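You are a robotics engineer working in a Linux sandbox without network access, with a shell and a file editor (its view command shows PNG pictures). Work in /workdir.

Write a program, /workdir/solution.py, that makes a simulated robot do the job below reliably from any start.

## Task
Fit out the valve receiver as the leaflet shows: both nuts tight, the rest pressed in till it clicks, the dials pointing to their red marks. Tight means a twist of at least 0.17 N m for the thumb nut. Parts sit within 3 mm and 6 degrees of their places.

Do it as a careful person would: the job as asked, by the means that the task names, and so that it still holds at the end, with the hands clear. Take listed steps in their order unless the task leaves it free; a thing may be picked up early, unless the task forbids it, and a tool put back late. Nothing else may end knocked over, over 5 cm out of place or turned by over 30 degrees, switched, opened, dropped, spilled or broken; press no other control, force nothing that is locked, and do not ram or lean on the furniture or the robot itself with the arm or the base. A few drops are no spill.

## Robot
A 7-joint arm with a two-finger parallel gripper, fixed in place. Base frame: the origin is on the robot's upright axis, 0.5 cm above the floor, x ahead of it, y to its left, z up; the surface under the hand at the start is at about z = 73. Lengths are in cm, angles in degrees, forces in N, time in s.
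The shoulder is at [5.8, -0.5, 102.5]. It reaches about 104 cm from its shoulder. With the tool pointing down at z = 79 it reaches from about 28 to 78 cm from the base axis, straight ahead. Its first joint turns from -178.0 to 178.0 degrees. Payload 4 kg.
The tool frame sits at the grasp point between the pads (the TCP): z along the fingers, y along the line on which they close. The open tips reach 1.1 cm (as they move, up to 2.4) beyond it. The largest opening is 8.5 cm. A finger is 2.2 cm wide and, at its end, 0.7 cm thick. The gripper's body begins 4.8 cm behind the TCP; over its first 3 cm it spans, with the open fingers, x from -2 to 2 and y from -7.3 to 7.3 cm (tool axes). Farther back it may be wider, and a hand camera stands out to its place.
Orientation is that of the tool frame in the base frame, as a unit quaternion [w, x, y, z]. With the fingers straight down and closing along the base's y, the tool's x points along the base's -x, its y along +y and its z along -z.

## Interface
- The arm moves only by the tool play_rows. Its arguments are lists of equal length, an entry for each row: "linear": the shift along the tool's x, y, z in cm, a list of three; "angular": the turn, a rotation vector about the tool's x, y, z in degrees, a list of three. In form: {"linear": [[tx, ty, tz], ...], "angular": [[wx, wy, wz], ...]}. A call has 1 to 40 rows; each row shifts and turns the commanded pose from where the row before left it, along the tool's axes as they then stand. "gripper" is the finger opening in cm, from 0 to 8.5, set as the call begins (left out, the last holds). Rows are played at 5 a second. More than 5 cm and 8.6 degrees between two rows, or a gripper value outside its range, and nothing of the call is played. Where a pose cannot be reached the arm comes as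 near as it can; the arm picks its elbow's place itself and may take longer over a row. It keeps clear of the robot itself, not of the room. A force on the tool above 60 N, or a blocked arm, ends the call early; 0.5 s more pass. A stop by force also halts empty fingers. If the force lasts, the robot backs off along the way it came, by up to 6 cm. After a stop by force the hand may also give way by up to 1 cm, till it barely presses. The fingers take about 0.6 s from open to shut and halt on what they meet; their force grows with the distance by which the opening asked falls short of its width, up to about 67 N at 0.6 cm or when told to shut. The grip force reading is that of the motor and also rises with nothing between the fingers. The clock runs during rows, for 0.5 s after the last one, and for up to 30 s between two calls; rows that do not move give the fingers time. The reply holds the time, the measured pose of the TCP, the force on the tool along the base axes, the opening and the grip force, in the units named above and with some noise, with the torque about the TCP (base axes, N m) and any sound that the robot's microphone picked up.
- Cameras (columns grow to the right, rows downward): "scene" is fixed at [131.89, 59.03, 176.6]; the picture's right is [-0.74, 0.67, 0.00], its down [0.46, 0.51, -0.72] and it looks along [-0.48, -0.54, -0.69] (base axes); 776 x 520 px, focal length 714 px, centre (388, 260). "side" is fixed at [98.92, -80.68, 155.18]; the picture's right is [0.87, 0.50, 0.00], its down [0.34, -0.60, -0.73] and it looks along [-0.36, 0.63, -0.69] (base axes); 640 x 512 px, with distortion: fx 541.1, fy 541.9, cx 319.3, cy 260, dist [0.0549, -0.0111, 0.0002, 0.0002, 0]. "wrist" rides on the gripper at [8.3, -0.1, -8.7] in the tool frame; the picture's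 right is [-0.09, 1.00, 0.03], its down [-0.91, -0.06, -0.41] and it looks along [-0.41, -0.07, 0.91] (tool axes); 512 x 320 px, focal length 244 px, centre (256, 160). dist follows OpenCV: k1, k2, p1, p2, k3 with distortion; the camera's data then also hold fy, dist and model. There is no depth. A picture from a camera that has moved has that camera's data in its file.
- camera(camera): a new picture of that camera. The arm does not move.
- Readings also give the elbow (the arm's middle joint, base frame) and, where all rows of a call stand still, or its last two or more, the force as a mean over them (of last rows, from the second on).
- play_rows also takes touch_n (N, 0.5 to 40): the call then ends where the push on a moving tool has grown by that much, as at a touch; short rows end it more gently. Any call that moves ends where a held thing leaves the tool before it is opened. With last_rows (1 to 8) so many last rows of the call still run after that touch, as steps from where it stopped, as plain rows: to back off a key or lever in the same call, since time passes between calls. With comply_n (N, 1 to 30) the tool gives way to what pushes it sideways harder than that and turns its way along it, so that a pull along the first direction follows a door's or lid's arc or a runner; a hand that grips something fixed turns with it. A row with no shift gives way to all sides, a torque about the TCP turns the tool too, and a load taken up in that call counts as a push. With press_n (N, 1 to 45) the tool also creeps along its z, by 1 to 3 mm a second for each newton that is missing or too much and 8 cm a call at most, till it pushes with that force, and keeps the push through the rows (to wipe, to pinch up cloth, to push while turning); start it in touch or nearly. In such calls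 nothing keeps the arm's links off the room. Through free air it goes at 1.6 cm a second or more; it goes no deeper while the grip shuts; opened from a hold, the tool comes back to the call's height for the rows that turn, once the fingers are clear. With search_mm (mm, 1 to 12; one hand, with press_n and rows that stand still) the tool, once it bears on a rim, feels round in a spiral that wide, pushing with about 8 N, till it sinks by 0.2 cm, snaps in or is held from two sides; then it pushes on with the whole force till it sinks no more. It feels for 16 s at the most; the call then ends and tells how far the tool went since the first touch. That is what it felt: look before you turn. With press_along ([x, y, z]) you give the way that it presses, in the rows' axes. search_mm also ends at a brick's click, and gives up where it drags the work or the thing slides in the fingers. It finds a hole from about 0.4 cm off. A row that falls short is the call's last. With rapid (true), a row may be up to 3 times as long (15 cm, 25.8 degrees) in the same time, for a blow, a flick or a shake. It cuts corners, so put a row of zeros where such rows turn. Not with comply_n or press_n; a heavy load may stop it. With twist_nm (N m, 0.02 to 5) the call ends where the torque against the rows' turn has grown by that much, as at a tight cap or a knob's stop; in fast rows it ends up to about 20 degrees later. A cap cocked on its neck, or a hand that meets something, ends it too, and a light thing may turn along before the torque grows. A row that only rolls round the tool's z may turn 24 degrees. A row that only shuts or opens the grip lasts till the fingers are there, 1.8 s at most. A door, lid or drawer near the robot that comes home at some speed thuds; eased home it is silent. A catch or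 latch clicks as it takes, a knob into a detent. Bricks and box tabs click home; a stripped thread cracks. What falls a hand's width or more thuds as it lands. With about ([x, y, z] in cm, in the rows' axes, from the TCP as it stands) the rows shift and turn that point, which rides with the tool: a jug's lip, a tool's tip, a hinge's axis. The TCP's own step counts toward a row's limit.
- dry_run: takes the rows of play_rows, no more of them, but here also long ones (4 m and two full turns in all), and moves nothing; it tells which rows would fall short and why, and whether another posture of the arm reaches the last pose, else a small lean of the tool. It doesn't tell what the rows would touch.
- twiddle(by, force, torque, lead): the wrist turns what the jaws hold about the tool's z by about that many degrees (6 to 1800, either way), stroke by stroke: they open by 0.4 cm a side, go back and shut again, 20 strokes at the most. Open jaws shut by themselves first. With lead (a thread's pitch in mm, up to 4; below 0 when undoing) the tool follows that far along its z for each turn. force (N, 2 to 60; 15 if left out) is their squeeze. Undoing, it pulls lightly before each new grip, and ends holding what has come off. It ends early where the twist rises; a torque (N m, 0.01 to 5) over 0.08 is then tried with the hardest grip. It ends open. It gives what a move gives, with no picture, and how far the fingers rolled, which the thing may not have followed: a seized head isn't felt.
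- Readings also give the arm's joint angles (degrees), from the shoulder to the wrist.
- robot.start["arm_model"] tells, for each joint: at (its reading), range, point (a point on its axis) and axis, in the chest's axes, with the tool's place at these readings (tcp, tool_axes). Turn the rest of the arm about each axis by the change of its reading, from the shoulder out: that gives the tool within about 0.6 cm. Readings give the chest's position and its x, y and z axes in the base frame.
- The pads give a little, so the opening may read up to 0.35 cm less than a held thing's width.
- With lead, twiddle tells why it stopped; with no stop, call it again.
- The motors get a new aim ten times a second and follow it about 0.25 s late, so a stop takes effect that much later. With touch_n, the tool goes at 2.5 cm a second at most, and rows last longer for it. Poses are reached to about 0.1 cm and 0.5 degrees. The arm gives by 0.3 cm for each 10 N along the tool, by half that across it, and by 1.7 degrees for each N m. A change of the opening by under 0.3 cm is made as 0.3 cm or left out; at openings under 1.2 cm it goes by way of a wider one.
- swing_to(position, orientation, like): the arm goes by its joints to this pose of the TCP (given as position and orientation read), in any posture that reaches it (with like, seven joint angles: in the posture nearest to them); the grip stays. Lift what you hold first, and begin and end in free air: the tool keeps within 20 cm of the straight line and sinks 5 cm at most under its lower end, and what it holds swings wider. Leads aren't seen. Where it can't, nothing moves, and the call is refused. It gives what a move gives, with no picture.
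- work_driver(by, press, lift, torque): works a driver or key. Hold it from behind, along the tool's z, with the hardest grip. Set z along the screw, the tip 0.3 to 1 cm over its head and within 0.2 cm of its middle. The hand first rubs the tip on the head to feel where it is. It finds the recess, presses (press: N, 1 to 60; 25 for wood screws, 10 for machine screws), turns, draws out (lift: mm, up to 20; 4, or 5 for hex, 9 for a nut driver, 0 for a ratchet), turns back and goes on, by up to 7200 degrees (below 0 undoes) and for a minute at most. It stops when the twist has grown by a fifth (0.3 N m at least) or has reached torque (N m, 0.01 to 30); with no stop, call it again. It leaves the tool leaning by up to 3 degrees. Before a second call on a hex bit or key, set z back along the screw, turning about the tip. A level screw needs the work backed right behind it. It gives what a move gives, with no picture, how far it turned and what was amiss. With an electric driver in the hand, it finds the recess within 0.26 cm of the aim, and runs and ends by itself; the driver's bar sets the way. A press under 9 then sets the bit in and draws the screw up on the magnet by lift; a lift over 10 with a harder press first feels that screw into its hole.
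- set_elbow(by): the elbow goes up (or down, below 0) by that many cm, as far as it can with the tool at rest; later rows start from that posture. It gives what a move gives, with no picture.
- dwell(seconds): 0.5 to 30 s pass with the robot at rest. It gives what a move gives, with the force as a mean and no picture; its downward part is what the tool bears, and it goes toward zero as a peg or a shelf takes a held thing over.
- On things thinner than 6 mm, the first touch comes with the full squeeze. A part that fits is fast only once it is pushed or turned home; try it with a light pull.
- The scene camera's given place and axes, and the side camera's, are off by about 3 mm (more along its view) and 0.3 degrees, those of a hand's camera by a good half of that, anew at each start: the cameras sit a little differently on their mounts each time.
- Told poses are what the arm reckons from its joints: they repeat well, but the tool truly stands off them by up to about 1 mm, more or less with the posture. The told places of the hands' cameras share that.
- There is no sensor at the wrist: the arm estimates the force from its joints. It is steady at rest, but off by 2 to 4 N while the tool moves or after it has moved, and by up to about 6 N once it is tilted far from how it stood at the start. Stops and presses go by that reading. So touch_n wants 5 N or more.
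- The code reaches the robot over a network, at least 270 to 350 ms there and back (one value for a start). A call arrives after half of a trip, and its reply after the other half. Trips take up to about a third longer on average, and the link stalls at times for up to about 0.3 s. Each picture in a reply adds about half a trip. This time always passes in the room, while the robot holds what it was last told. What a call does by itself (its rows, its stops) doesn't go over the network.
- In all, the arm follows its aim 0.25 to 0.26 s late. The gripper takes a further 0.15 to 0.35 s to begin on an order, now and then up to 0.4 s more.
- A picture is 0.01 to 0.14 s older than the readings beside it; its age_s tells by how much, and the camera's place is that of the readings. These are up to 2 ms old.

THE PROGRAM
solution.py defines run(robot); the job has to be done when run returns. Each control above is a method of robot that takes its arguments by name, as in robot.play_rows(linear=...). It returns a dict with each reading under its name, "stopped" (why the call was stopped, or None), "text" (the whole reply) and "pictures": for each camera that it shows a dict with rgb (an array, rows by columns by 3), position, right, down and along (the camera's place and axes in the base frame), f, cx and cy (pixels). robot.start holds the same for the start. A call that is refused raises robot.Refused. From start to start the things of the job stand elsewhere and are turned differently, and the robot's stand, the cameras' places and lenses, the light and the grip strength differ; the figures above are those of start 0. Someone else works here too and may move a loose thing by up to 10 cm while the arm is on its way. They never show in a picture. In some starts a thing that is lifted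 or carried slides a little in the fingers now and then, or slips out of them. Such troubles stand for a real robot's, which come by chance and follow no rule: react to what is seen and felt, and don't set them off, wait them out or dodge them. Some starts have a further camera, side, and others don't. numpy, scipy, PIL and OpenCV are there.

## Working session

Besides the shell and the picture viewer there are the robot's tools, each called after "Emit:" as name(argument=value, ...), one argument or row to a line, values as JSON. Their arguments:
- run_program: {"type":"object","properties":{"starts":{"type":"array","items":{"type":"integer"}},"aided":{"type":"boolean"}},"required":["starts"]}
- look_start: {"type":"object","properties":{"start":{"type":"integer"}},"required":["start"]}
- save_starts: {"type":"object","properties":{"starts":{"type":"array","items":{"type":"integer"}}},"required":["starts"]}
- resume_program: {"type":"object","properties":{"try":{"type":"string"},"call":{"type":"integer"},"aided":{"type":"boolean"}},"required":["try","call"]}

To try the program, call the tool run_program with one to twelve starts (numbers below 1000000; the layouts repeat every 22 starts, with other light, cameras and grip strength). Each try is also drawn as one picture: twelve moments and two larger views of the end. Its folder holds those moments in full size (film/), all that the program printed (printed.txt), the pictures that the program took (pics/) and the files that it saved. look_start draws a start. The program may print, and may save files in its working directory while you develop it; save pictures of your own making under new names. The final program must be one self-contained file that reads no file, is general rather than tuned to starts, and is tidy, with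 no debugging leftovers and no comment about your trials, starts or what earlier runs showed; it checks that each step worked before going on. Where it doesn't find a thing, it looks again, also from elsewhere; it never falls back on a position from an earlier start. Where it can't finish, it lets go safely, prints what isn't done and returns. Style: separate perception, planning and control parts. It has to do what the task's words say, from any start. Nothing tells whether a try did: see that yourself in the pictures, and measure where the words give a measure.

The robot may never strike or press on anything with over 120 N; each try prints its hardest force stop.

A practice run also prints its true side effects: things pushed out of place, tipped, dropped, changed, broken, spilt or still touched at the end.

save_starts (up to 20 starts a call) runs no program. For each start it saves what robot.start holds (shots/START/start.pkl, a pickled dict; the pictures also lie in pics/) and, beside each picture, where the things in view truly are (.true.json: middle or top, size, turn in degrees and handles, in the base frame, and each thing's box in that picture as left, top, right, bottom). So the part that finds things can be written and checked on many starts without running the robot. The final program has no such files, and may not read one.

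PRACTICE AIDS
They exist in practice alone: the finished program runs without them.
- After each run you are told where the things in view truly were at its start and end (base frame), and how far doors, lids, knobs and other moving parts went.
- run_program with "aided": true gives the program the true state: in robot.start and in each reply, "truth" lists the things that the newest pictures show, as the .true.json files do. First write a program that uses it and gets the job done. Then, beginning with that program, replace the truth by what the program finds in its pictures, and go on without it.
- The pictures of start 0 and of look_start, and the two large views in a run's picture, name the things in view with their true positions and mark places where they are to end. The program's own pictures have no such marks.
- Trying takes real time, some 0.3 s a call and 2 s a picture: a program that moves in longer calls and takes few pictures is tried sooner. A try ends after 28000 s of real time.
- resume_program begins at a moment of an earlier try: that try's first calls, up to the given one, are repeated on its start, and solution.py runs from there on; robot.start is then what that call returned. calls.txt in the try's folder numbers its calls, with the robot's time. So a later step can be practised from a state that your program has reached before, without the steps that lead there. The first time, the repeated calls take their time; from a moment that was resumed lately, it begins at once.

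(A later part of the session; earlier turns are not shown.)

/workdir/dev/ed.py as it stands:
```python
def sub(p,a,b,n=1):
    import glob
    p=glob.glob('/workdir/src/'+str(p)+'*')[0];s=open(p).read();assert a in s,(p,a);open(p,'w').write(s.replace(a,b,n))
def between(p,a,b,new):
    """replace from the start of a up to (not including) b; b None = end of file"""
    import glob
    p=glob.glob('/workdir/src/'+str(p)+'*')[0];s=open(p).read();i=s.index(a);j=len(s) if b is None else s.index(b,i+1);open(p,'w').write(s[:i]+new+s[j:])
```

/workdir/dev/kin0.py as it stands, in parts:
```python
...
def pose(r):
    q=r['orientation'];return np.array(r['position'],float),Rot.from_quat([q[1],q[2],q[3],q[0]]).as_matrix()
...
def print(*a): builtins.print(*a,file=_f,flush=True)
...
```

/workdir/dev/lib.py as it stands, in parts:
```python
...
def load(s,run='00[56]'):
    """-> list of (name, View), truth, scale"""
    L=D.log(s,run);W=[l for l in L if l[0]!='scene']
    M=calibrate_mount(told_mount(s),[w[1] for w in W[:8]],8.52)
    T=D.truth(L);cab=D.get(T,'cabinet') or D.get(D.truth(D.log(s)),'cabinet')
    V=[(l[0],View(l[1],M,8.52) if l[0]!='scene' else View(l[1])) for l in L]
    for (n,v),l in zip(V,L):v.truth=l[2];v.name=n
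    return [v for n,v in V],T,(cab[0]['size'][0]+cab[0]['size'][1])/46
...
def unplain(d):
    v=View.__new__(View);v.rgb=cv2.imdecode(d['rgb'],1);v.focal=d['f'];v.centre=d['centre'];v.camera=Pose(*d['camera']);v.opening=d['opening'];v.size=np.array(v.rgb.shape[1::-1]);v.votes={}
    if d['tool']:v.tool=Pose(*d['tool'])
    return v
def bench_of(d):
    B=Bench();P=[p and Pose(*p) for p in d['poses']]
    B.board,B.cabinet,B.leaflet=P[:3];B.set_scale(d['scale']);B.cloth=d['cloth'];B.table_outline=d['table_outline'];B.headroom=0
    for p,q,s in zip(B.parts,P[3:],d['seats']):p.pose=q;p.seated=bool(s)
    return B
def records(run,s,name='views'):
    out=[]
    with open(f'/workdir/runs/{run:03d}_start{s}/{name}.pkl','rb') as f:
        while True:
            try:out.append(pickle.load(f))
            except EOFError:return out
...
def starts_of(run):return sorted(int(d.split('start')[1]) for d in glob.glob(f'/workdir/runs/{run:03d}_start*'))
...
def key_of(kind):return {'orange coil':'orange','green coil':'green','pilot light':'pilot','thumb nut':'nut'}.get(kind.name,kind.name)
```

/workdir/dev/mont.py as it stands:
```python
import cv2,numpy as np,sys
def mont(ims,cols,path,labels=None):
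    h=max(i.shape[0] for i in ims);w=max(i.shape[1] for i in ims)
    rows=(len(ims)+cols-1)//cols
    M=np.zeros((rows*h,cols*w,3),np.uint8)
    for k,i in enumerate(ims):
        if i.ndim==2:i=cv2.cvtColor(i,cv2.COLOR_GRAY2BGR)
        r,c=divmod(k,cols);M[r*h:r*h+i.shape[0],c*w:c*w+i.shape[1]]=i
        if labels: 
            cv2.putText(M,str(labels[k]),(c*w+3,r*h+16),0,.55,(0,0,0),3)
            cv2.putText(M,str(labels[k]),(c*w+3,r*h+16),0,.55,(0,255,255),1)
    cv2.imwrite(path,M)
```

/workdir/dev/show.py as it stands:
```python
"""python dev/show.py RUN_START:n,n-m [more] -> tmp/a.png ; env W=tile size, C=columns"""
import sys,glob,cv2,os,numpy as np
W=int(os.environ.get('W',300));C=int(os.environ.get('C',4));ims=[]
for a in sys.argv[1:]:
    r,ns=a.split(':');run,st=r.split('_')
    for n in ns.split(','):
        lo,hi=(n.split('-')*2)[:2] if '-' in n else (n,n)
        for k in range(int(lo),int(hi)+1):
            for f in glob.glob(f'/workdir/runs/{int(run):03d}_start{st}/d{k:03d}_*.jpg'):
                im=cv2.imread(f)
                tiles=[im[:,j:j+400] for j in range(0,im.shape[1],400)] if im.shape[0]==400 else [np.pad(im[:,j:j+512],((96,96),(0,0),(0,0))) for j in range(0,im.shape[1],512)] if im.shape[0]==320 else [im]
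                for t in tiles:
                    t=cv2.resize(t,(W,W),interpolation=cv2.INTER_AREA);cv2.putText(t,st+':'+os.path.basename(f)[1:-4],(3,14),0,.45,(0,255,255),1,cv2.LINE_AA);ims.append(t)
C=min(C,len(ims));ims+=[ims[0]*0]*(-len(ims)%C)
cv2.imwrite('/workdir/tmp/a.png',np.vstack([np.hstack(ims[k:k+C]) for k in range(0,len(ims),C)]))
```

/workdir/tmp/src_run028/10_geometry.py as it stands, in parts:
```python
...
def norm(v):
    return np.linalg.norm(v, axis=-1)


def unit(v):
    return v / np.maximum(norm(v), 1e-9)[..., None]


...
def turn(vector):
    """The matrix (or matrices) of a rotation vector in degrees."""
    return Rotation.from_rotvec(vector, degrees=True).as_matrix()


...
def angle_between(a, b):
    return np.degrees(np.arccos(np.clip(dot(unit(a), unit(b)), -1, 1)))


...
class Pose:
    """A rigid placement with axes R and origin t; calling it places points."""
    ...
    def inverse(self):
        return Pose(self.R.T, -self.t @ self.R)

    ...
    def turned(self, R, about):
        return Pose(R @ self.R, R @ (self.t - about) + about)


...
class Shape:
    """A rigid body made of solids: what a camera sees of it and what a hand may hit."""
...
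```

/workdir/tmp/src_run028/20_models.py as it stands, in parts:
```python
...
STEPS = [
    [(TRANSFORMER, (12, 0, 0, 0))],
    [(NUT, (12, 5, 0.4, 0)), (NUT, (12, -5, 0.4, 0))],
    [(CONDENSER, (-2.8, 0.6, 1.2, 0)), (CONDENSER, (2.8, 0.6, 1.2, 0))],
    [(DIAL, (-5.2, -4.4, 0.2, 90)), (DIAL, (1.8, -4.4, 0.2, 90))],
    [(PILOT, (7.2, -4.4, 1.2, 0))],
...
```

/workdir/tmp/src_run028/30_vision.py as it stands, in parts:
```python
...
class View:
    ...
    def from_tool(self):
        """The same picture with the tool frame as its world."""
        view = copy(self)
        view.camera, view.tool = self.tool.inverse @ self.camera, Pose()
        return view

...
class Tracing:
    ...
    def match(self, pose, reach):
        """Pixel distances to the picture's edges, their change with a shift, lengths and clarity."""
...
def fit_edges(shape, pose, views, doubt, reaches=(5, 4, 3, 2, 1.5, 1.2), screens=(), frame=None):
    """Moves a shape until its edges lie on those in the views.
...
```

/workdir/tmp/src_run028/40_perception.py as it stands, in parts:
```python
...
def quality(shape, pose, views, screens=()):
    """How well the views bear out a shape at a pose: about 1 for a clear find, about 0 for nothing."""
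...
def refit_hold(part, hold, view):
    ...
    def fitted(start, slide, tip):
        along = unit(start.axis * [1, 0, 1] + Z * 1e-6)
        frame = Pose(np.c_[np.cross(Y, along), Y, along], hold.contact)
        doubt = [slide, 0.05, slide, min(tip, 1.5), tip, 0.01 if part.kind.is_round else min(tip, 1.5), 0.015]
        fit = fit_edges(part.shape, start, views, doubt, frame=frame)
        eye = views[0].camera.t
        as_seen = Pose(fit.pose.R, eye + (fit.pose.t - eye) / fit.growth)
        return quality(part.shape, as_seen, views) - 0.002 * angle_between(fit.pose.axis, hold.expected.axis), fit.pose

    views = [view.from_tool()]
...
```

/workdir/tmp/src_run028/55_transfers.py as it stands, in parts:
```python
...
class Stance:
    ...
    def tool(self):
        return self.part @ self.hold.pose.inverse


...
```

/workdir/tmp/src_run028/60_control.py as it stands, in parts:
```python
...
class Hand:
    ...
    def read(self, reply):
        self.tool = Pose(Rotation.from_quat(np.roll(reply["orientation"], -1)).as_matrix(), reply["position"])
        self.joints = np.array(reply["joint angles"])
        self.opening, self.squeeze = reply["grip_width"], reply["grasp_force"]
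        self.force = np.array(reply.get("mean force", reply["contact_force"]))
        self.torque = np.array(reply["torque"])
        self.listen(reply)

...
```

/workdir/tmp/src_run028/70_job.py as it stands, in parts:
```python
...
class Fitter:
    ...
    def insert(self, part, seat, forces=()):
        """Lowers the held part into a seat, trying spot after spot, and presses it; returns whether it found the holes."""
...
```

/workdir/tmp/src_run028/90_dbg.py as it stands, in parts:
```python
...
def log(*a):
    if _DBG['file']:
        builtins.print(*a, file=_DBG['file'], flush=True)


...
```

View /workdir/runs/028_start91/film.png

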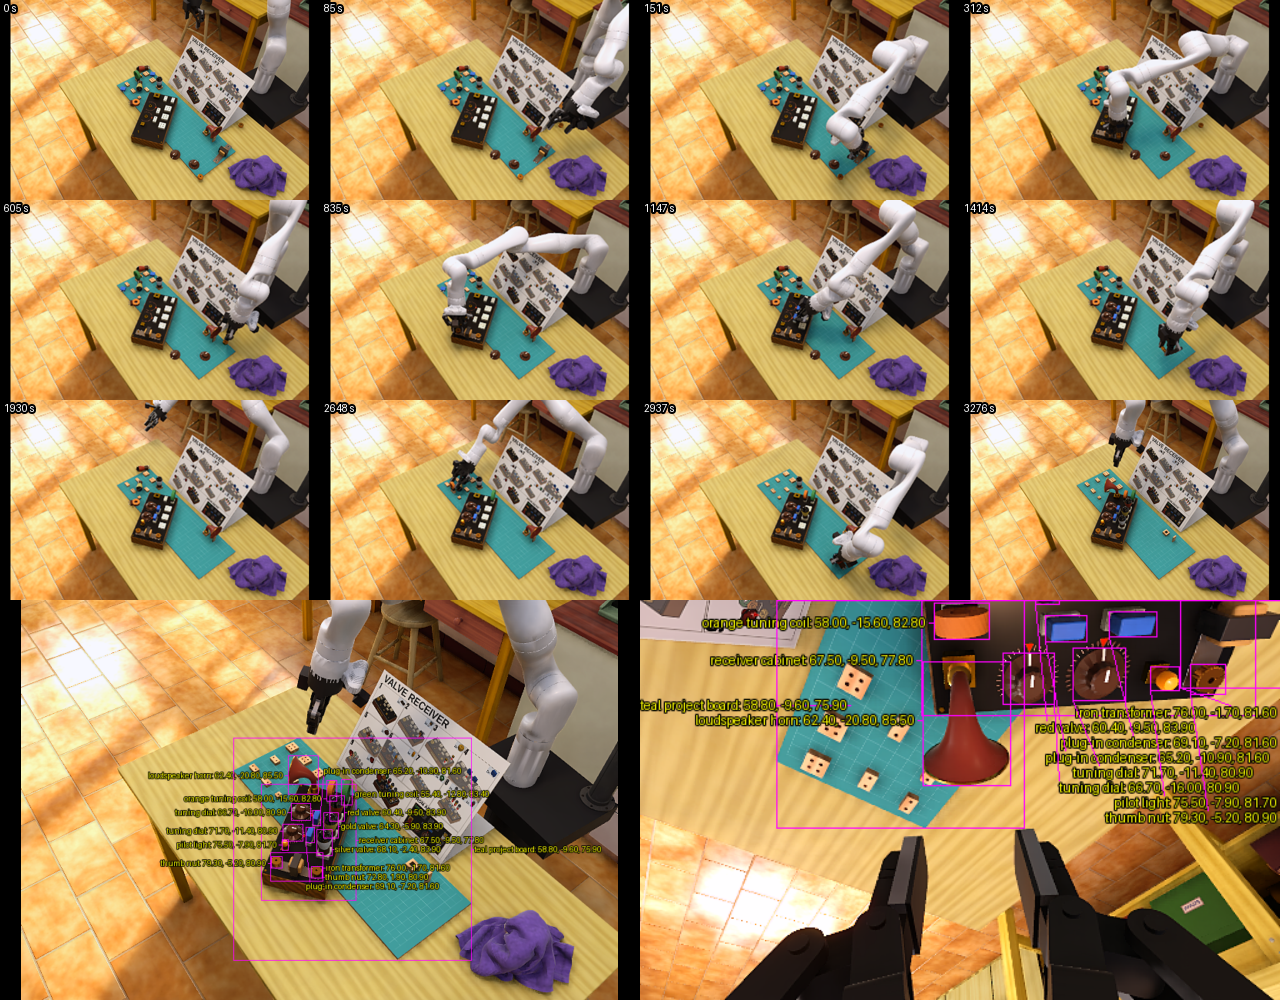

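```bash
cd /workdir && grep -v '^   \. ' runs/028_start89/log.txt | awk '/^d032/{f=1} f{print} /^d044/{exit}' | grep -v "^moment" | cut -c1-150; W=330 C=4 python dev/show.py 28_89:34-41
```

```text
d032_hover_condenser q 0.73 true-est [-0.19 -0.01  0.05] tilt 90/90 yaw -91.0/89
width 2.64 for 2.7 arrived True
hold q 0.24 [-0.06 -0.01 -0.03] [-0.13  0.35  0.12] other 0.34 [-0.06  0.   -0.04] [-0.15  0.99  0.11] 
d033_lifted_condenser q 0.22 true-est [-0.15 -0.05 -0.07] tilt 90/90 yaw -91.0/89
seating 2.2 lean 46.0
hold q 0.29 [-0.02 -0.02 -0.01] [-0.11  0.07  0.05] other 0.47 [ 0.06 -0.01  0.06] [-0.26  8.45  0.29] 
cabinet [-0.03  0.14 -0.04] [0.28 0.61 0.21] support 0.37 share 0.57
d034_seat_condenser q 0.28 true-est [-0.13 -0.08 -0.12] tilt 1/1 yaw 83.0/-97
hold q 0.30 [-0.02  0.01 -0.01] [-0.13  0.36  0.14] other 0.58 [ 0.05 -0.    0.07] [-0.16  6.79  0.09] SLID
cabinet [ 0.04 -0.01  0.05] [ 0.    0.16 -0.03] support 0.38 share 0.58
d035_seat_condenser q 0.54 true-est [-0.25 -0.03 -0.06] tilt 0/6 yaw 83.0/-97
seating 4.5 lean 39.0
hold q 0.64 [-0.03  0.01  0.01] [ 0.38  0.27 -0.26] other 0.56 [ 0.05 -0.    0.05] [ 0.36  6.33 -0.34] 
cabinet [-0.03 -0.02 -0.06] [-0.06 -0.22 -0.01] support 0.37 share 0.58
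d036_seat_condenser q 0.55 true-est [-0.27 -0.   -0.02] tilt 7/0 yaw 83.0/-97
hold q 0.68 [-0.03  0.01  0.01] [ 0.16  0.22 -0.23] other 0.59 [ 0.05 -0.    0.05] [ 0.12  6.3  -0.28] 
cabinet [0.   0.02 0.03] [-0.    0.    0.01] support 0.38 share 0.61
d037_seat_condenser q 0.58 true-est [-0.3  -0.02 -0.  ] tilt 7/1 yaw 82.0/-97
poke [0. 0. 0.] [-0.01  0.01  0.03] [ 0.04 -0.    0.02] elev 87
hold q 0.66 [-0.02 -0.    0.02] [-0.09 -0.3  -0.09] other 0.58 [ 0.06 -0.    0.06] [-0.02  5.82 -0.07] 
cabinet [0.04 0.01 0.01] [0.02 0.07 0.  ] support 0.37 share 0.62
d038_stuck_condenser q 0.57 true-est [-0.25 -0.02 -0.06] tilt 7/0 yaw 83.0/-97
seen [-0.   -0.08  0.01]
poke [-0.09  0.03  0.  ] [-0.1   0.11  0.02] [-0.07  0.04 -0.  ] elev 87
hold q 0.65 [-0.01 -0.    0.02] [-0.1  -0.43 -0.16] other 0.60 [ 0.06 -0.01  0.06] [-0.13  5.62 -0.19] 
cabinet [ 0.05  0.   -0.01] [-0.02  0.05  0.01] support 0.37 share 0.62
d039_stuck_condenser q 0.56 true-est [-0.28 -0.02 -0.06] tilt 6/0 yaw 82.0/-97
seen [-0.14 -0.03  0.02]
poke [0.08 0.07 0.  ] [0.1  0.07 0.01] [0.14 0.13 0.02] elev 87
hold q 0.66 [-0.02  0.    0.02] [ 0.1  -0.31 -0.07] other 0.58 [ 0.06 -0.    0.06] [ 0.15  5.75 -0.06] 
cabinet [ 0.03 -0.03  0.02] [ 0.04 -0.05  0.03] support 0.38 share 0.61
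d040_stuck_condenser q 0.55 true-est [-0.3   0.02 -0.07] tilt 6/1 yaw 83.0/-97
seen [0.06 0.02 0.01]
poke [0.   0.11 0.  ] [0.02 0.1  0.03] [0.05 0.13 0.03] elev 87
hold q 0.65 [-0.01 -0.    0.02] [ 0.24 -0.37 -0.22] other 0.57 [ 0.06 -0.    0.06] [ 0.28  5.77 -0.22] 
cabinet [ 0.02  0.03 -0.03] [ 0.01  0.07 -0.01] support 0.38 share 0.62
d041_stuck_condenser q 0.56 true-est [-0.28 -0.02 -0.04] tilt 6/1 yaw 83.0/-97
seen [-0.07  0.    0.02]
poke [0.15 0.04 0.  ] [0.1  0.05 0.03] [0.15 0.08 0.04] elev 87
hold q 0.64 [-0.02 -0.    0.02] [-0.14 -0.45 -0.02] other 0.58 [ 0.05 -0.02  0.06] [-0.05  5.66 -0.15] 
cabinet [ 0.05 -0.01  0.01] [-0.02 -0.02  0.01] support 0.37 share 0.62
d042_stuck_condenser q 0.55 true-est [-0.27 -0.05 -0.04] tilt 6/0 yaw 83.0/-97
seen [-0.03 -0.05  0.01]
poke [0.23 0.11 0.  ] [0.21 0.11 0.01] [0.29 0.15 0.02] elev 87
hold q 0.63 [-0.02  0.    0.02] [ 0.01 -0.43 -0.01] other 0.56 [ 0.05 -0.02  0.06] [-0.16  5.6  -0.06] 
cabinet [ 0.05 -0.    0.02] [ 0.04 -0.06  0.06] support 0.38 share 0.60
d043_stuck_condenser q 0.54 true-est [-0.24  0.02 -0.06] tilt 7/0 yaw 83.0/-97
seen [0.08 0.02 0.01]
poke [0.13 0.19 0.  ] [0.14 0.17 0.02] [0.19 0.2  0.03] elev 87
hold q 0.64 [-0.02 -0.    0.02] [-0.06 -0.44 -0.04] other 0.59 [ 0.05 -0.02  0.06] [-0.14  5.64 -0.14] 
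cabinet [ 0.01  0.01 -0.02] [-0.02  0.02 -0.01] support 0.38 share 0.61
d044_stuck_condenser q 0.53 true-est [-0.24  0.03 -0.03] tilt 7/0 yaw 82.0/-97
```

View /workdir/tmp/a.png

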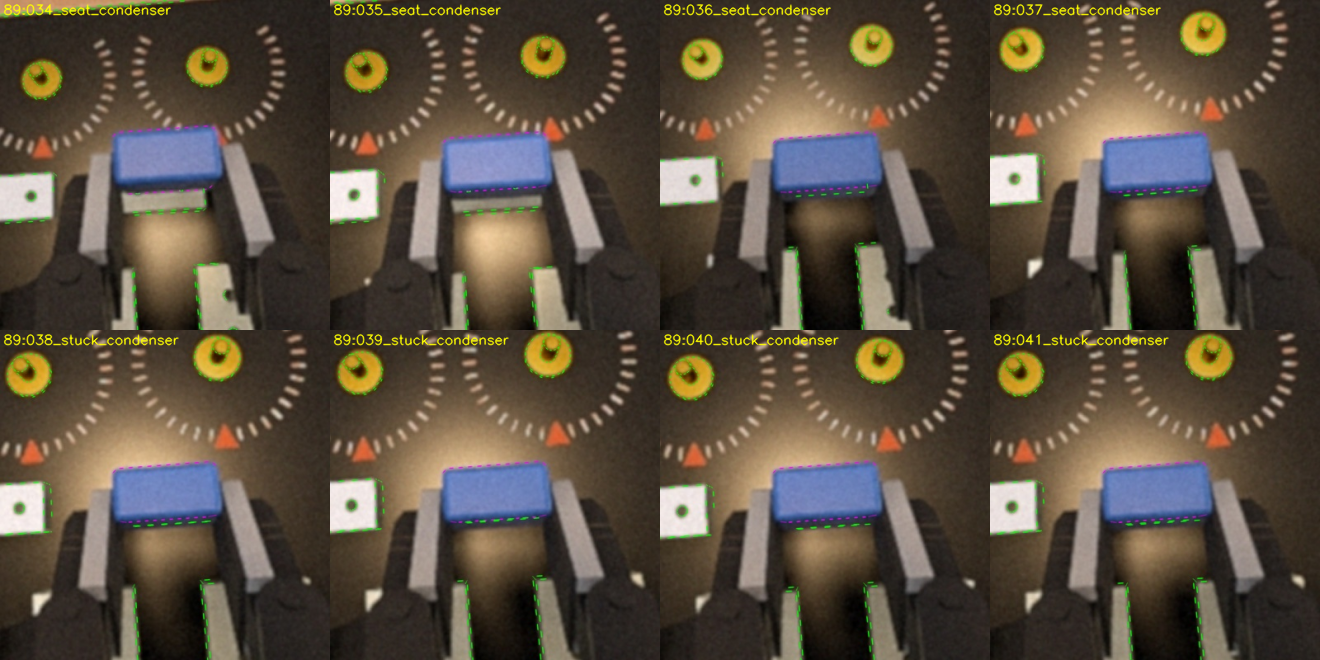

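```bash
cd /workdir && for r in 024 028; do for d in runs/${r}_start*; do grep -v '^   \. \|^cabinet\|^board\|^at pad\|^noclick' $d/log.txt | grep -A1 SLID | grep -v '^--' | paste - - | sed -e "s/^/${d#runs/0} /; s/hold q //; s/  */ /g; s/yaw.*//; s/true-est//" | cut -c1-230; done; done
```

```text
24_start71 0.04 [0.04 0.03 0.04] [ 0.51 -0.26 -0.67] other 0.40 [-0.85 0.28 0.08] [-31.75 -9.08 9.32] SLID	d078_lifted_pilotlight q 0.44  [-0.01 -0.08 0.38] tilt 92/103 
24_start74 0.19 [ 0.04 -0.03 0.02] [-0.56 -3.34 0.22] other 0.43 [ 0.29 -0.13 0.13] [-0.43 1.88 3.69] SLID	d032_lifted_condenser q 0.33  [-0.04 -0.17 0.18] tilt 90/91 
24_start84 0.37 [-0.01 -0.02 0.01] [ 0.11 5.24 -0. ] other 0.62 [-0.08 -0.01 -0.06] [-0.15 17.95 -0.01] SLID	d026_lifted_thumbnut q 0.66  [0.06 0.02 0.06] tilt 0/3 
24_start84 0.19 [0.01 0.03 0.01] [ 0.11 -0.14 0.09] other 0.47 [-0.68 0.15 1.36] [-0.05 10.63 0.39] SLID	d084_seat_pilotlight q 0.47  [-0.08 0.63 1.34] tilt 2/11 
24_start84 0.17 [ 0. 0.01 -0.01] [ 0.04 -0.13 0.02] other 0.44 [ 0.01 -0.11 0.01] [ -0.26 -23.91 -0.22] SLID	d087_noclick_pilotlight q 0.45  [0.36 0.41 0.33] tilt 56/29 
24_start85 0.04 [-0.01 -0.01 -0. ] [-0.33 0.14 0.71] other 0.36 [0.07 0.05 0.23] [ 56.01 -22.88 28.91] SLID	d063_lifted_pilotlight q 0.48  [ 0.47 -0.06 -0.19] tilt 80/37 
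24_start87 -0.01 [-0.08 0.06 -0.06] [0.73 2.75 0.64] other 0.53 [0.31 0.02 0.25] [-1.4 -0.03 4.3 ] SLID	d039_lifted_condenser q 0.47  [-0.08 -0.28 0.19] tilt 90/90 
28_start101 0.49 [-0.35 0.03 -0.1 ] [-0.08 0.88 0.06] other 0.79 [-0.47 0.02 -0.28] [-0.52 -1.54 0.35] SLID	d137_lifted_redvalve q 0.31  [-0.03 0.7 -0.95] tilt 85/84 
28_start105 0.42 [-0.03 0. -0.02] [-0.07 0.56 0.07] other 0.63 [0.08 0. 0.06] [ 0.1 11.83 0.07] SLID	d043_seat_condenser q 0.65  [-0.09 0.24 -0.07] tilt 2/10 
28_start105 0.28 [-0.03 0.05 -0.07] [-0.14 0.61 -4.73] other 0.57 [ 0.68 0.33 -0.73] [-4.28 3.23 -8.57] SLID	d128_noclick_horn q 0.50  [-0.21 -0.05 -0.3 ] tilt 1/9 
28_start88 0.55 [0.02 0.02 0.01] [ 0.13 -0.5 0.06] other 0.75 [-0.08 0.01 -0.01] [ 0.18 -3.5 0.07] SLID	d021_lifted_thumbnut q 0.44  [0.14 0.07 0.01] tilt 0/4 
28_start88 0.29 [-0.02 0. -0.05] [-0.15 -0.96 0.06] other 0.58 [-0.64 0.06 1.61] [-0.02 28.5 0.01] SLID	d035_seat_condenser q 0.55  [0.17 1.57 1.14] tilt 3/28 
28_start89 0.30 [-0.02 0.01 -0.01] [-0.13 0.36 0.14] other 0.58 [ 0.05 -0. 0.07] [-0.16 6.79 0.09] SLID	d035_seat_condenser q 0.54  [-0.25 -0.03 -0.06] tilt 0/6 
28_start89 0.31 [-0.01 -0. -0.01] [-0.25 0.59 0.33] other 0.55 [-0.27 0.06 0.55] [-2.7 7.59 -1.65] SLID	d078_seat_condenser q 0.55  [-0.4 0.06 0.41] tilt 1/7 
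28_start91 0.04 [-0.02 0.07 -0.01] [ 0.3 0.08 -0.34] other 0.55 [0.54 0.07 0.51] [-1.54 -2.76 2.08] SLID	d047_lifted_condenser q 0.48  [ 0.12 -0. 0.22] tilt 90/87 
28_start92 0.26 [-0.05 -0. -0.02] [-0.15 -0.52 -0. ] other 0.48 [-1.61 -0.02 1.51] [ -0.17 -32.98 -3.33] SLID	d031_seat_thumbnut q 0.55  [ 0.63 -1.51 1.49] tilt 3/31 
28_start95 0.45 [-0.13 0.03 -0.05] [-0.04 -2.11 0.02] other 0.80 [-0.08 0.03 -0.05] [-0.04 -7.91 0.3 ] SLID	d118_seat_silvervalve q 0.68  [-0.03 0.01 0.06] tilt 7/7 
28_start97 -0.03 [0.02 0.02 0.02] [-0.28 -2.68 0.39] other 0.38 [-1.62 -0.32 0.85] [ 5.94 -9.2 -17.73] SLID	d096_lifted_redvalve q 0.41  [0.03 0.3 1.55] tilt 85/87 
```

```bash
cd /workdir && python - <<'E'
import sys; sys.path.insert(0,'dev')
from ed import *
sub('40','''        return quality(part.shape, as_seen, views) - 0.002 * angle_between(fit.pose.axis, hold.expected.axis), fit.pose
''','''        tipped = angle_between(fit.pose.axis, hold.expected.axis) / hold.doubt
        shifted = norm(fit.pose(hold.expected.inverse(hold.contact)) - hold.contact)
        return quality(part.shape, as_seen, views) - min(0.016 * tipped, 0.2) - 0.1 * shifted, fit.pose
''')
E
grep -v '^   \. ' runs/028_start101/log.txt | awk '/== red valve attempt 1/{f=1} f{print} /^d142/{exit}' | grep -v "^moment\|^cabinet\|^hold q.*[^D]$\|^board" | sed -e 's/_redvalve//; s/true-est//; s/  */ /g' | cut -c1-110 | awk '{printf "%s%s", (/^(d[0-9]+_stuck|seen)/ ? " | " : "\n"), $0}'; W=330 C=4 python dev/show.py 28_101:104-106 28_101:108-109 28_101:135-137
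```

```text
== red valve attempt 1 call 821 t 1863 cpu 112 wall 2683
refit 0.81 search 0.82
tumbled 0.82
d104_inspect q 0.64 [ 0.07 0.06 -0.01] tilt 0/0 yaw 139.0/139
plan direct 0.6 lean 12.0 [0. 0. 1.03] 5.3 red valve back 0.0
hover shift [ 0.01 -0.02 0. ]
d105_hover q 0.68 [ 0.05 0.07 -0.01] tilt 0/0 yaw 139.0/-41
width 3.38 for 3.5 arrived True
d106_lifted q 0.47 [ 0.06 0.11 -0.02] tilt 0/1 yaw 139.0/-41
seating 0.5 lean 11.0
d107_seat q 0.54 [-0.03 0.11 0.03] tilt 1/0 yaw -141.0/39
d108_seat q 0.45 [-0.09 0. 0.01] tilt 2/1 yaw -142.0/38
poke [0. 0. 0.] [ 0.14 0.19 -0.08] [ 0.12 0.2 -0.08] elev 53 | d109_stuck q 0.37 [-0.03 0.09 0.1 ] tilt 0/1 yaw -131.0/39 | seen [ 0.22 0.13 -0.04]
poke [ 0.04 -0.1 0. ] [ 0.12 0. -0.08] [ 0.14 0. -0.07] elev 53 | d110_stuck q 0.34 [-0.13 0.1 0.09] tilt 1/1 yaw -131.0/39 | seen [ 0.24 -0.02 -0.04]
poke [-0.13 -0.03 0. ] [-0.09 0.09 -0.09] [-0.06 0.08 -0.09] elev 53 | d111_stuck q 0.37 [-0.16 0.08 0.09] tilt 0/1 yaw -131.0/39 | seen [ 0.03 0.04 -0.05]
poke [-0.02 -0.02 0. ] [ 0.02 0. -0.1 ] [ 0.08 0.08 -0.08] elev 53 | d112_stuck q 0.35 [-0.11 0.09 0.07] tilt 0/0 yaw -131.0/39 | seen [ 0.16 0.02 -0.04]
poke [-0.17 0.01 0. ] [-0.2 0.1 -0.1] [-0.18 0.12 -0.1 ] elev 53 | d113_stuck q 0.37 [-0.15 0.03 0.11] tilt 0/1 yaw -130.0/39 | seen [-0.1 0.04 -0.04]
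poke [-0.09 0.01 -3. ] [-0.04 0.08 -0.09] [-0.05 0.12 -0.09] elev 53 | d114_stuck q 0.36 [-0.05 0.1 0.08] tilt 0/1 yaw -134.0/36 | seen [ 0.01 0.03 -0.04]
poke [-0.06 0.01 4. ] [-0.02 0.07 -0.09] [ 0.06 0.11 -0.07] elev 53 | d115_stuck q 0.40 [-0.08 0.1 0.1 ] tilt 1/0 yaw -127.0/42 | seen [ 0.12 0.01 -0.04]
poke [-0.01 -0.01 -4. ] [-0.01 0.07 -0.08] [-0.02 0.12 -0.08] elev 53 | d116_stuck q 0.36 [-0.11 0.04 0.1 ] tilt 0/0 yaw -135.0/34 | seen [ 0.01 0.05 -0.03]
poke [-0.11 0.04 4. ] [-0.09 0.21 -0.09] [-0.06 0.19 -0.1 ] elev 53 | d117_stuck q 0.33 [-0.08 0.11 0.09] tilt 0/1 yaw -127.0/42 | seen [ 0.01 0.08 -0.05]
poke [ 0.04 0.01 -3. ] [ 0.02 0.02 -0.1 ] [-0. 0.06 -0.21] elev 53 | d118_stuck q 0.32 [-0.18 0.06 0.17] tilt 0/0 yaw -134.0/36 | seen [ 0.1 -0.07 -0.12]
poke [-0.03 0.04 3. ] [ 0.01 0.14 -0.21] [ 0.03 0.17 -0.21] elev 53 | d119_stuck q 0.32 [-0.15 0.09 0.15] tilt 1/1 yaw -128.0/42 | seen [ 0.2 0.07 -0.1 ]
poke [-0.2 0.04 -2. ] [-0.19 0.11 -0.17] [-0.21 0.11 -0.17] elev 53 | d120_stuck q 0.34 [-0.12 0.02 0.14] tilt 1/1 yaw -133.0/37 | seen [-0.04 0.04 -0.1 ]
seating 1.0 lean 12.0
d121_seat q 0.31 [-0.03 -0.21 0.21] tilt 4/6 yaw -40.0/129
d122_seat q 0.35 [-0.03 -0.16 0.15] tilt 1/2 yaw -41.0/128
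poke [0. 0. 0.] [-0.01 0.03 -0.15] [ 0.1 -0.04 -0.16] elev 57 | d123_stuck q 0.30 [-0.01 -0.18 0.15] tilt 0/1 yaw -40.0/128 | seen [ 0.14 -0.06 -0.13]
poke [0.1 0.04 0. ] [ 0.2 0.03 -0.32] [ 0.33 0.13 -0.34] elev 57 | d124_stuck q 0.24 [-0.11 -0.27 0.34] tilt 1/2 yaw -40.0/129 | seen [ 0.38 0.07 -0.34]
poke [0.12 0.01 0. ] [ 0.19 -0.02 -0.32] [ 0.18 -0.02 -0.32] elev 57 | d125_stuck q 0.23 [-0.05 -0.3 0.34] tilt 1/2 yaw -40.0/128 | seen [ 0.23 -0.09 -0.32]
poke [0.16 0.07 0. ] [ 0.22 0.11 -0.35] [ 0.21 0.1 -0.34] elev 57 | d126_stuck q 0.22 [-0.11 -0.25 0.33] tilt 1/2 yaw -40.0/129 | seen [ 0.24 0.03 -0.33]
poke [-0.01 0.04 -5. ] [ 0.03 -0.05 -0.33] [ 0.05 -0.06 -0.33] elev 57 | d127_stuck q 0.22 [-0.15 -0.29 0.34] tilt 1/1 yaw -45.0/124 | seen [ 0.04 -0.08 -0.33]
poke [0.25 0.03 0. ] [ 0.34 0.03 -0.34] [ 0.41 0.09 -0.34] elev 57 | d128_stuck q 0.25 [-0.06 -0.25 0.35] tilt 1/2 yaw -40.0/129 | seen [ 0.38 0.07 -0.35]
poke [0.09 0.02 6. ] [ 0.12 -0.04 -0.34] [ 0.14 -0.04 -0.32] elev 57 | d129_stuck q 0.27 [-0.02 -0.28 0.35] tilt 1/2 yaw -34.0/135 | seen [ 0.11 0.01 -0.29]
poke [ 0.15 0.03 -6. ] [ 0.24 -0.03 -0.35] [ 0.26 -0.03 -0.35] elev 57 | d130_stuck q 0.25 [-0.13 -0.26 0.37] tilt 1/2 yaw -46.0/123 | seen [ 0.21 -0.04 -0.36]
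poke [ 0.27 -0.02 1. ] [ 0.3 -0.06 -0.34] [ 0.36 -0.11 -0.35] elev 57 | d131_stuck q 0.22 [-0.04 -0.32 0.36] tilt 0/2 yaw -39.0/129 | seen [ 0.34 -0.07 -0.33]
poke [0.22 0.04 6. ] [ 0.31 -0.01 -0.35] [ 0.45 -0.13 -0.35] elev 57 | d132_stuck q 0.29 [-0.05 -0.31 0.33] tilt 0/2 yaw -34.0/135 | seen [ 0.41 -0.01 -0.28]
poke [ 0.14 -0.11 0. ] [ 0.18 -0.1 -0.33] [ 0.22 -0.14 -0.33] elev 57 | d133_stuck q 0.23 [-0.03 -0.34 0.34] tilt 0/2 yaw -40.0/129 | seen [ 0.18 -0.14 -0.33]
poke [ 0.32 0.02 -2. ] [ 0.39 -0.06 -0.35] [ 0.52 -0.07 -0.38] elev 57 | d134_stuck q 0.23 [-0.12 -0.33 0.38] tilt 1/1 yaw -42.0/127 | seen [ 0.36 -0.02 -0.36]
laying 0.6 [71.12 9.27 75.09] [-0.59 0.59 0.54]
== red valve attempt 2 call 968 t 2240 cpu 130 wall 3294
refit -0.22 search 0.78
tumbled 0.82
d135_inspect q 0.76 [ 0.08 0.1 -0.15] tilt 85/85 yaw 177.0/-172
plan direct 2.6 lean 52.0 [0. 0. 1.98] 5.3 red valve back 0.0
hover shift [ 0.03 -0.12 -0. ]
d136_hover q 0.73 [ 0.04 0.22 -0.14] tilt 85/86 yaw 177.0/-172
width 3.38 for 3.5 arrived True
hold q 0.49 [-0.35 0.03 -0.1 ] [-0.08 0.88 0.06] other 0.79 [-0.47 0.02 -0.28] [-0.52 -1.54 0.35] SLID
d137_lifted q 0.31 [-0.03 0.7 -0.95] tilt 85/84 yaw 176.0/-170
seating 3.7 lean 31.0
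d138_seat q 0.19 [ 0.76 -0.4 -0.68] tilt 1/1 yaw -149.0/-51
d139_seat q 0.20 [ 0.72 -0.33 -0.64] tilt 3/2 yaw -150.0/-52
poke [0. 0. 0.] [-0.01 0.02 0.8 ] [-0.2 0.06 0.76] elev 43 | d140_stuck q 0.18 [ 0.79 -0.3 -0.76] tilt 2/0 yaw -149.0/-51 | seen [-0.05 0.05 0.78]
poke [-0.45 -0.03 0. ] [-0.36 0.07 0.74] [-0.42 0.13 0.74] elev 43 | d141_stuck q 0.21 [ 0.78 -0.38 -0.73] tilt 1/1 yaw -149.0/-51 | seen [-0.24 0.13 0.76]
poke [-0.58 -0.05 0. ] [-0.57 0.08 0.77] [-0.58 0.04 0.76] elev 43 | d142_stuck q 0.19 [ 0.78 -0.34 -0.75] tilt 1/2 yaw -150.0/-52
```

View /workdir/tmp/a.png

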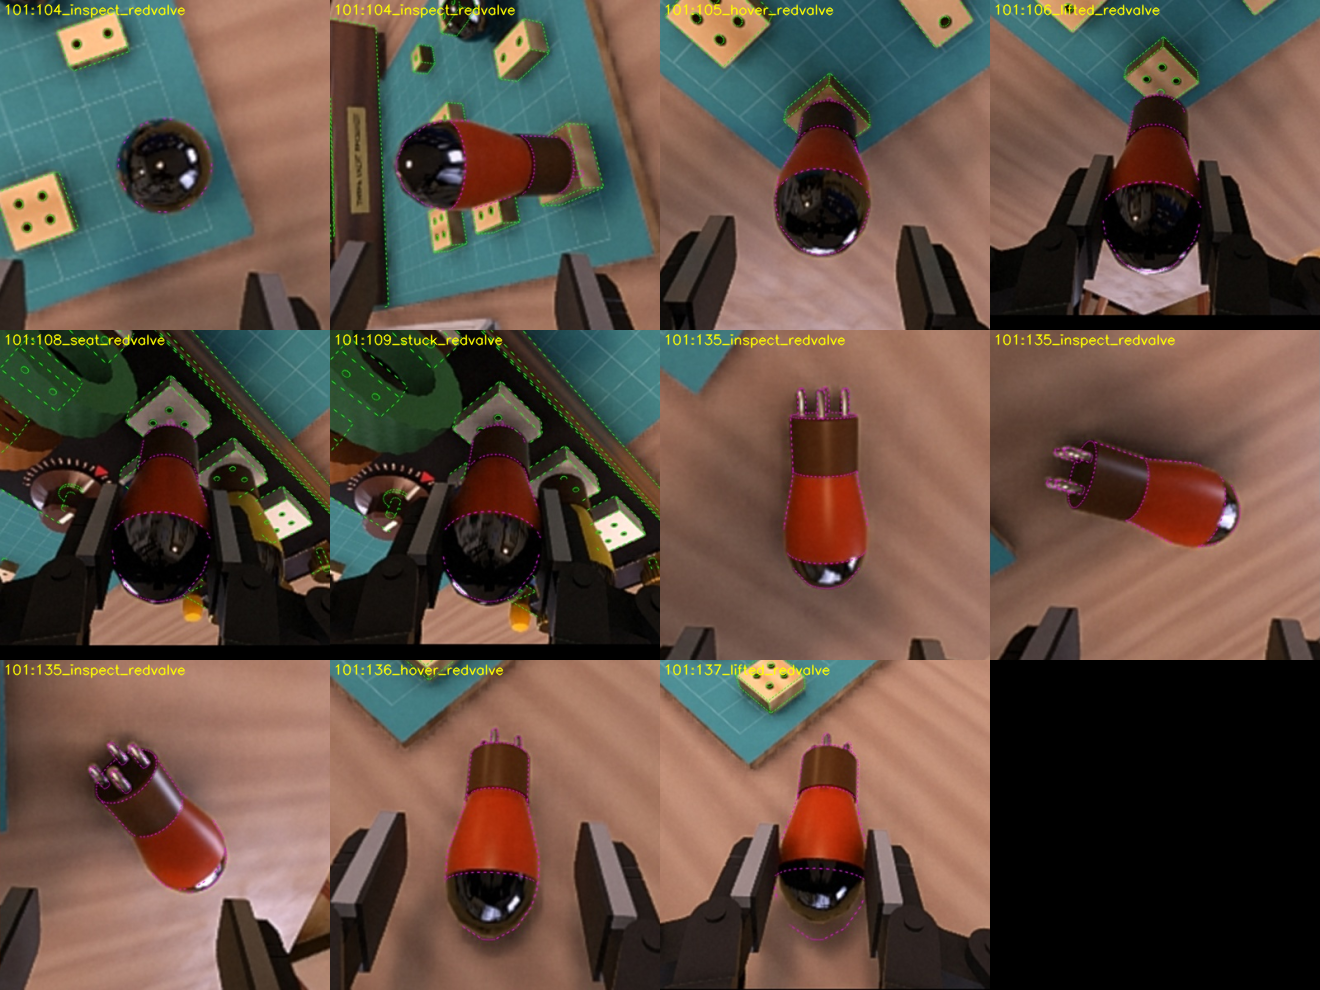

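```bash
cd /workdir/dev && cat > growstat.py <<'E'
from lib import *
import re,collections
num=lambda s:[float(x) for x in re.findall(r'-?\d+\.?\d*(?:e-?\d+)?',s)]
out=[]
for run in map(int,sys.argv[1:]):
  for s in starts_of(run):
    L=open(f'/workdir/runs/{run:03d}_start{s}/log.txt').read().split('\n');R={r['name'][:4]:r for r in records(run,s)};B=None
    for l in L:
        if l.startswith('plan'): c=np.array(num(l.split('[')[1].split(']')[0]));exp=None;poked=False;k=0
        if l.startswith('width'): w=num(l)
        if l.startswith('poke'): poked=True
        if l.startswith('hold q'): hs=num(l);h=hs[7:] if 'SLID' in l else hs[:7]
        if re.match(r'd\d+_(hover|seat|lifted)',l) and (not poked or 'hover' in l):
            r=R[l[:4]];k+=1
            if B is None:B=bench_of(r['state'])
            p=B.parts[r['part']];p.pose=Pose(*r['state']['poses'][3+r['part']]);v=unplain(r['views'][0])
            ts=[t for t in r['truth'] or [] if key_of(p.kind) in t['name']]
            if not ts:continue
            t=min(ts,key=lambda t:norm(t['centre']-p.middle))
            if 'hover' in l: bias=v.tool.inverse(np.array(t['centre']))-v.tool.inverse(p.middle);continue
            if norm(t['centre']-p.middle)>2.5 or k>3:continue
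            pose=v.tool.inverse@p.pose
            if 'lifted' in l: exp=Pose().turned(turn(np.array(h[4:7])),c).shifted(np.array(h[1:4])).inverse@pose;down=-v.tool.R[2]
            if exp is None:continue
            err=v.tool.inverse(np.array(t['centre']))-exp(p.shape.middle)-bias
            out.append(dict(id=f'{run}_{s}:{int(l[1:4])}',tag=l[5:9],part=r['part'],scale=B.scale,view=r['views'][0],exp=(exp.R,exp.t),c=c,w=w,err=err,bias=bias,down=down,tilt=t['tilt'],centre=t['centre']))
pickle.dump(out,open(f'/workdir/tmp/grow_{sys.argv[1]}.pkl','wb'))
E
(python growstat.py 18 21 & python growstat.py 24 28; wait) 2>&1 | tail -5
cat > growstat2.py <<'E'
from lib import *
import collections,functools
D=[d for r in (18,24) for d in pickle.load(open(f'/workdir/tmp/grow_{r}.pkl','rb'))]
K=[k for st in STEPS for k,_ in st];shape=functools.cache(lambda k,s:Shape(k.solids,s))
T=collections.defaultdict(list)
for d in D:
    k=K[d['part']];sh=shape(k,d['scale']);V=[unplain(d['view']).from_tool()];exp=Pose(*d['exp']);c=d['c']
    along=unit(exp.axis*[1,0,1]+Z*1e-6);frame=Pose(np.c_[np.cross(Y,along),Y,along],c)
    fit=fit_edges(sh,exp,V,[.06,.05,.06,.8,.8,.01 if k.is_round else .8,.015],frame=frame)
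    sight=unit(exp(sh.middle)-V[0].camera.t);e=d['err']
    if norm(e)>.4 and d['tag']=='lift' or norm(e)>.6: print(d['id'],d['tag'],k.name,'err',e,'down',d['down'],'along %.2f growth %.3f'%(e@sight,fit.growth),d['w'])
    elif d['tag']=='lift': T[k.name.split()[-1]].append(fit.growth)
np.set_printoptions(precision=3)
for k,v in T.items():print(k,len(v),np.percentile(v,[0,3,25,50,75,97,100]))
E
python growstat2.py | cut -c1-170
```

```text
18_0:44 lift condenser err [-0.42 -0.46 -0.02] down [-0.    0.24  0.97] along 0.25 growth 0.983 [2.88, 4.1]
18_10:41 lift condenser err [ 0.41 -0.46  0.56] down [-0.25 -0.    0.97] along 0.20 growth 1.018 [2.52, 4.0]
18_12:117 lift horn err [-0.45 -0.1   1.11] down [-0.07  0.    1.  ] along 1.20 growth 0.934 [2.03, 2.1]
18_17:36 lift condenser err [-0.12 -0.66  0.57] down [-0.    0.24  0.97] along 0.50 growth 1.003 [0.99, 3.0]
18_17:69 seat condenser err [-13.93 -12.54   0.8 ] down [-0.57  0.01  0.82] along 8.48 growth 0.964 [2.6, 2.6]
18_18:73 lift orange coil err [ 0.61 -0.29  0.06] down [0. 0. 1.] along -0.29 growth 1.010 [4.13, 5.3]
18_43:33 lift condenser err [-0.36  0.25 -0.1 ] down [-0.47 -0.    0.88] along 0.16 growth 1.001 [3.72, 4.1]
21_26:93 seat green coil err [-0.35 -0.16  0.6 ] down [-0.41  0.01  0.91] along 0.69 growth 0.981 [1.33, 1.4]
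21_37:87 seat green coil err [ 0.08 -0.08  0.98] down [ 0. -0.  1.] along 0.77 growth 0.997 [1.29, 1.4]
21_39:86 lift pilot light err [ 0.5  -0.18 -0.1 ] down [0.24 0.   0.97] along -0.35 growth 1.007 [1.65, 2.6]
24_71:78 lift pilot light err [-0.62  0.   -0.26] down [-0.67  0.    0.74] along 0.21 growth 1.000 [1.55, 2.6]
24_74:32 lift condenser err [ 0.4  -0.09 -0.01] down [0. 0. 1.] along -0.22 growth 0.985 [3.71, 4.1]
24_84:98 lift orange coil err [ 0.67 -0.3   0.13] down [0. 0. 1.] along -0.29 growth 1.039 [4.12, 5.3]
24_85:63 lift pilot light err [0.15 0.55 0.27] down [-0.   -0.01  1.  ] along 0.14 growth 0.999 [2.84, 3.7]
24_86:87 lift green coil err [-0.23 -0.03  0.78] down [-0.4  -0.01  0.92] along 0.77 growth 0.971 [1.35, 1.4]
24_86:88 seat green coil err [-0.38 -0.09  0.8 ] down [-0.4  -0.01  0.92] along 0.87 growth 1.000 [1.35, 1.4]
28_91:47 lift condenser err [0.8  0.17 0.33] down [-0.24  0.    0.97] along -0.17 growth 0.998 [2.79, 3.3]
28_97:96 lift red valve err [-0.66 -0.22 -0.5 ] down [-0.67 -0.    0.74] along 0.11 growth 1.016 [4.23, 5.9]
28_101:137 lift red valve err [-0.86 -0.05  0.61] down [-0.79 -0.    0.61] along 0.97 growth 0.963 [3.38, 3.5]
28_101:138 seat red valve err [-0.94 -0.03  0.58] down [-0.79 -0.    0.61] along 0.98 growth 0.977 [3.38, 3.5]
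transformer 53 [0.97  0.98  0.99  0.994 0.997 1.003 1.004]
nut 104 [0.969 0.973 0.983 0.988 0.995 1.008 1.042]
condenser 215 [0.943 0.953 0.987 0.992 0.997 1.013 1.027]
dial 93 [0.99  0.992 0.997 1.002 1.004 1.012 1.017]
light 81 [0.974 0.983 0.993 0.998 1.002 1.013 1.019]
coil 130 [0.979 0.981 0.993 0.999 1.004 1.014 1.054]
valve 194 [0.977 0.983 0.995 1.    1.007 1.017 1.022]
horn 55 [0.983 0.986 0.997 1.002 1.007 1.016 1.026]
```

```bash
cd /workdir && cat > dev/rollstat.py <<'E'
import re,glob,sys
w=lambda a:(a+45)%90-45
for run in sys.argv[1:]:
  for d in sorted(glob.glob(f'runs/{int(run):03d}_start*')):
    out=[];cur=None
    for l in open(d+'/log.txt'):
        m=re.match(r'd\d+_(\w+?)_\w+valve .* tilt (\d+)/\d+ yaw (\S+)/(\S+)',l)
        if m:
            e=round(w(float(m[3])-float(m[4])))
            if m[1]=='hover':cur=['H' if int(m[2])<20 else 'L',e];out.append(cur)
            elif cur and m[1] in('lifted','seat','stuck','noclick'):
                cur.append({'lifted':'l','seat':'s','stuck':'','noclick':'n'}[m[1]]+str(e))
    for c in out:
        if len(c)>6: print(d[6:],*c[:18])
E
python dev/rollstat.py 24 28
```

```text
24_start72 L 0 l0 s0 s0 0 0
24_start72 L 11 l11 s1 s1 1 0
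24_start81 L 21 l28 s5 s5 5 6 5 5
24_start82 H -5 l-5 s-5 s-5 -5 -5 -5 -6 -6 -7 -7 -7 -9 -9 -10 -10 s-10
24_start82 L 0 l-1 s1 s1 1 1 1
24_start86 L -14 l-14 s1 s1 1 1
28_start101 H 0 l0 s0 s0 10 10 10 10 11 10 11 11 11 10 10 10 s11
28_start101 L -11 l-14 s-8 s-8 -8 -8 -8 -8 -8 -7 -8 -8 -8 -8 -8 -8 s-8
28_start102 L 24 l24 s-4 s-4 -4 -4 -4 -4 -4 -4 -4 -4 -4 -4 -4 -5 s-4
28_start108 L -28 l-26 s0 s0 1 0
28_start91 L 9 l9 s-6 s-6 -6 -7 -6 -7 -7
28_start92 L -24 l-25 s0 s-1 0 -1
28_start97 L 0 l-2 s-12 s-13 -13 -12 -12 -12 -12 -12 -12 -12 -12 -12 -12 -11
```

```bash
cd /workdir && show(){ grep -v '^   \. ' runs/$1/log.txt | awk "/^$2/{f=1} f{print} /^$3/{exit}" | grep -E "^(poke|seen|CLICK|NO CL)" | sed -e 's/  */ /g; s/elev.*//' | awk '{printf "%s%s", (/^(seen)/ ? " | " : "\n"), $0}'; echo; }; show 028_start102 d105 d126; show 028_start91 d159 d166; python - <<'E'
import re,glob,collections
H=collections.defaultdict(list)
for d in sorted(glob.glob('/workdir/runs/02[48]_start*')):
    n=0;last=None
    for l in list(open(d+'/log.txt'))+['== x attempt']:
        if l.startswith('poke'): n+=1;last='ok'
        if l.startswith('seen'): last='miss'
        if l.startswith('== ') or l.startswith('CLICK') or l.startswith('NO CLICK'):
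            if n:H[name.split()[-1]].append(n if last=='ok' else -n)
            n=0
        if l.startswith('== '): name=l[3:].split(' attempt')[0]
for k,v in H.items():print(k,sorted(collections.Counter(v).items()))
E
```

```text
poke [0. 0. 0.] [-0.05 -0.06 0.13] [-0.06 -0.05 0.08]  | seen [ 0.03 -0.29 0.09]
poke [-0.12 0.03 0. ] [-0.07 -0.05 0.1 ] [-0.02 -0.14 0.12]  | seen [-0.02 -0.15 0.09]
poke [-0.18 0.05 0. ] [-0.08 -0.02 0.1 ] [-0.1 -0.06 0.07]  | seen [-0.05 -0.04 0.06]
poke [-0.22 0.03 0. ] [-0.11 -0.02 0.08] [-0.1 -0.05 0.07]  | seen [-0.04 -0.04 0.06]
poke [-0.13 0.05 -5. ] [-0.08 0.01 0.11] [-0.05 -0.1 0.09]  | seen [-0.04 -0.33 0.09]
poke [-0.16 0.28 0. ] [-0.1 0.26 0.09] [0.04 0.21 0.12]  | seen [0.01 0.18 0.1 ]
poke [-0.14 0.25 0. ] [-0.03 0.07 0.09] [-0.04 0.07 0.08]  | seen [-0.12 0.08 0.06]
poke [0.03 0.06 0. ] [0.04 0.09 0.07] [0.22 0.04 0.05]  | seen [-0.11 0.07 0.06]
poke [0.05 0.03 0. ] [ 0.16 -0.07 0.13] [ 0.23 -0.1 0.12]  | seen [-0.09 -0.09 0.13]
poke [0.07 0.03 0. ] [ 0.19 -0.06 0.12] [ 0.32 -0.08 0.11]  | seen [-0.05 -0.03 0.12]
poke [0.11 0.03 0. ] [0.18 0.05 0.08] [0.2 0.05 0.07]  | seen [-0.12 0.1 0.06]
poke [0.24 0.02 0. ] [0.21 0.02 0.07] [ 0.25 -0. 0.06]  | seen [-0.01 -0.12 0.06]
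poke [0. 0. 0.] [0.02 0.01 0.06] [ 0.06 -0.01 0.05]  | seen [ 0.07 -0.07 0.06]
poke [-0.15 0.03 0. ] [-0.1 0. 0.04] [ 0.05 -0.03 0.04]  | seen [ 0.06 -0.1 0.06]
poke [-0.14 0.09 0. ] [-0.03 0.08 0.05] [ 0.08 -0. 0.01]  | seen [ 0.04 -0.09 0.06]
poke [-0.11 0.13 0. ] [-0.05 0.11 0.05] [0.1 0. 0.03]  | seen [ 0.08 -0.09 0.06]
poke [-0.09 0.14 -2. ] [0.06 0.01 0.05] [0.13 0.03 0.04]  | seen [ 0.11 -0.02 0.06]
poke [-0.12 0.11 4. ] [ 0.06 -0.06 0.03] [ 0.04 -0.09 -0.88] 
CLICK [-0. 0.02 -0. ] [-0.08 0.05 0.17]

poke [0. 0. 0.] [0.02 0.01 0.2 ] [ 0.06 -0.01 0.21]  | seen [-0.15 0.06 0.27]
poke [ 0.15 -0.04 0. ] [ 0.17 -0.08 0.2 ] [ 0.2 -0.1 0.2]  | seen [ 0.17 -0.04 0.26]
poke [-0.1 -0.01 0. ] [-0.01 -0.16 0.2 ] [-0.06 -0.15 0.22]  | seen [-0.1 -0.09 0.27]
poke [ 0. -0.04 0. ] [-0.04 -0.05 0.16] [-0.01 -0.04 0.17]  | seen [-0.06 0.05 0.23]
poke [ 0.06 -0.07 -2. ] [ 0.1 -0.09 0.19] [ 0.09 -0.12 0.19]  | seen [ 0.03 -0.04 0.24]
poke [ 0.03 -0.05 5. ] [ 0.07 -0.01 0.14] [ 0.06 -0.05 -0.8 ] 
CLICK [0.01 0. 0. ] [-0.14 -0.58 0.22]
transformer [(1, 22), (2, 1)]
nut [(1, 45), (2, 4), (3, 2), (9, 1)]
condenser [(-24, 1), (1, 20), (2, 17), (3, 4), (4, 3), (5, 2), (7, 1), (9, 1)]
dial [(1, 36), (2, 9), (3, 1)]
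light [(1, 14), (2, 4), (3, 4), (4, 2), (13, 1)]
coil [(1, 30), (2, 12), (3, 1), (4, 2), (6, 1), (7, 1), (10, 1)]
valve [(-24, 2), (-22, 1), (-12, 1), (1, 46), (2, 16), (3, 5), (4, 1), (5, 1), (6, 1), (18, 1)]
horn [(-24, 1), (1, 23), (2, 2), (3, 1)]
```

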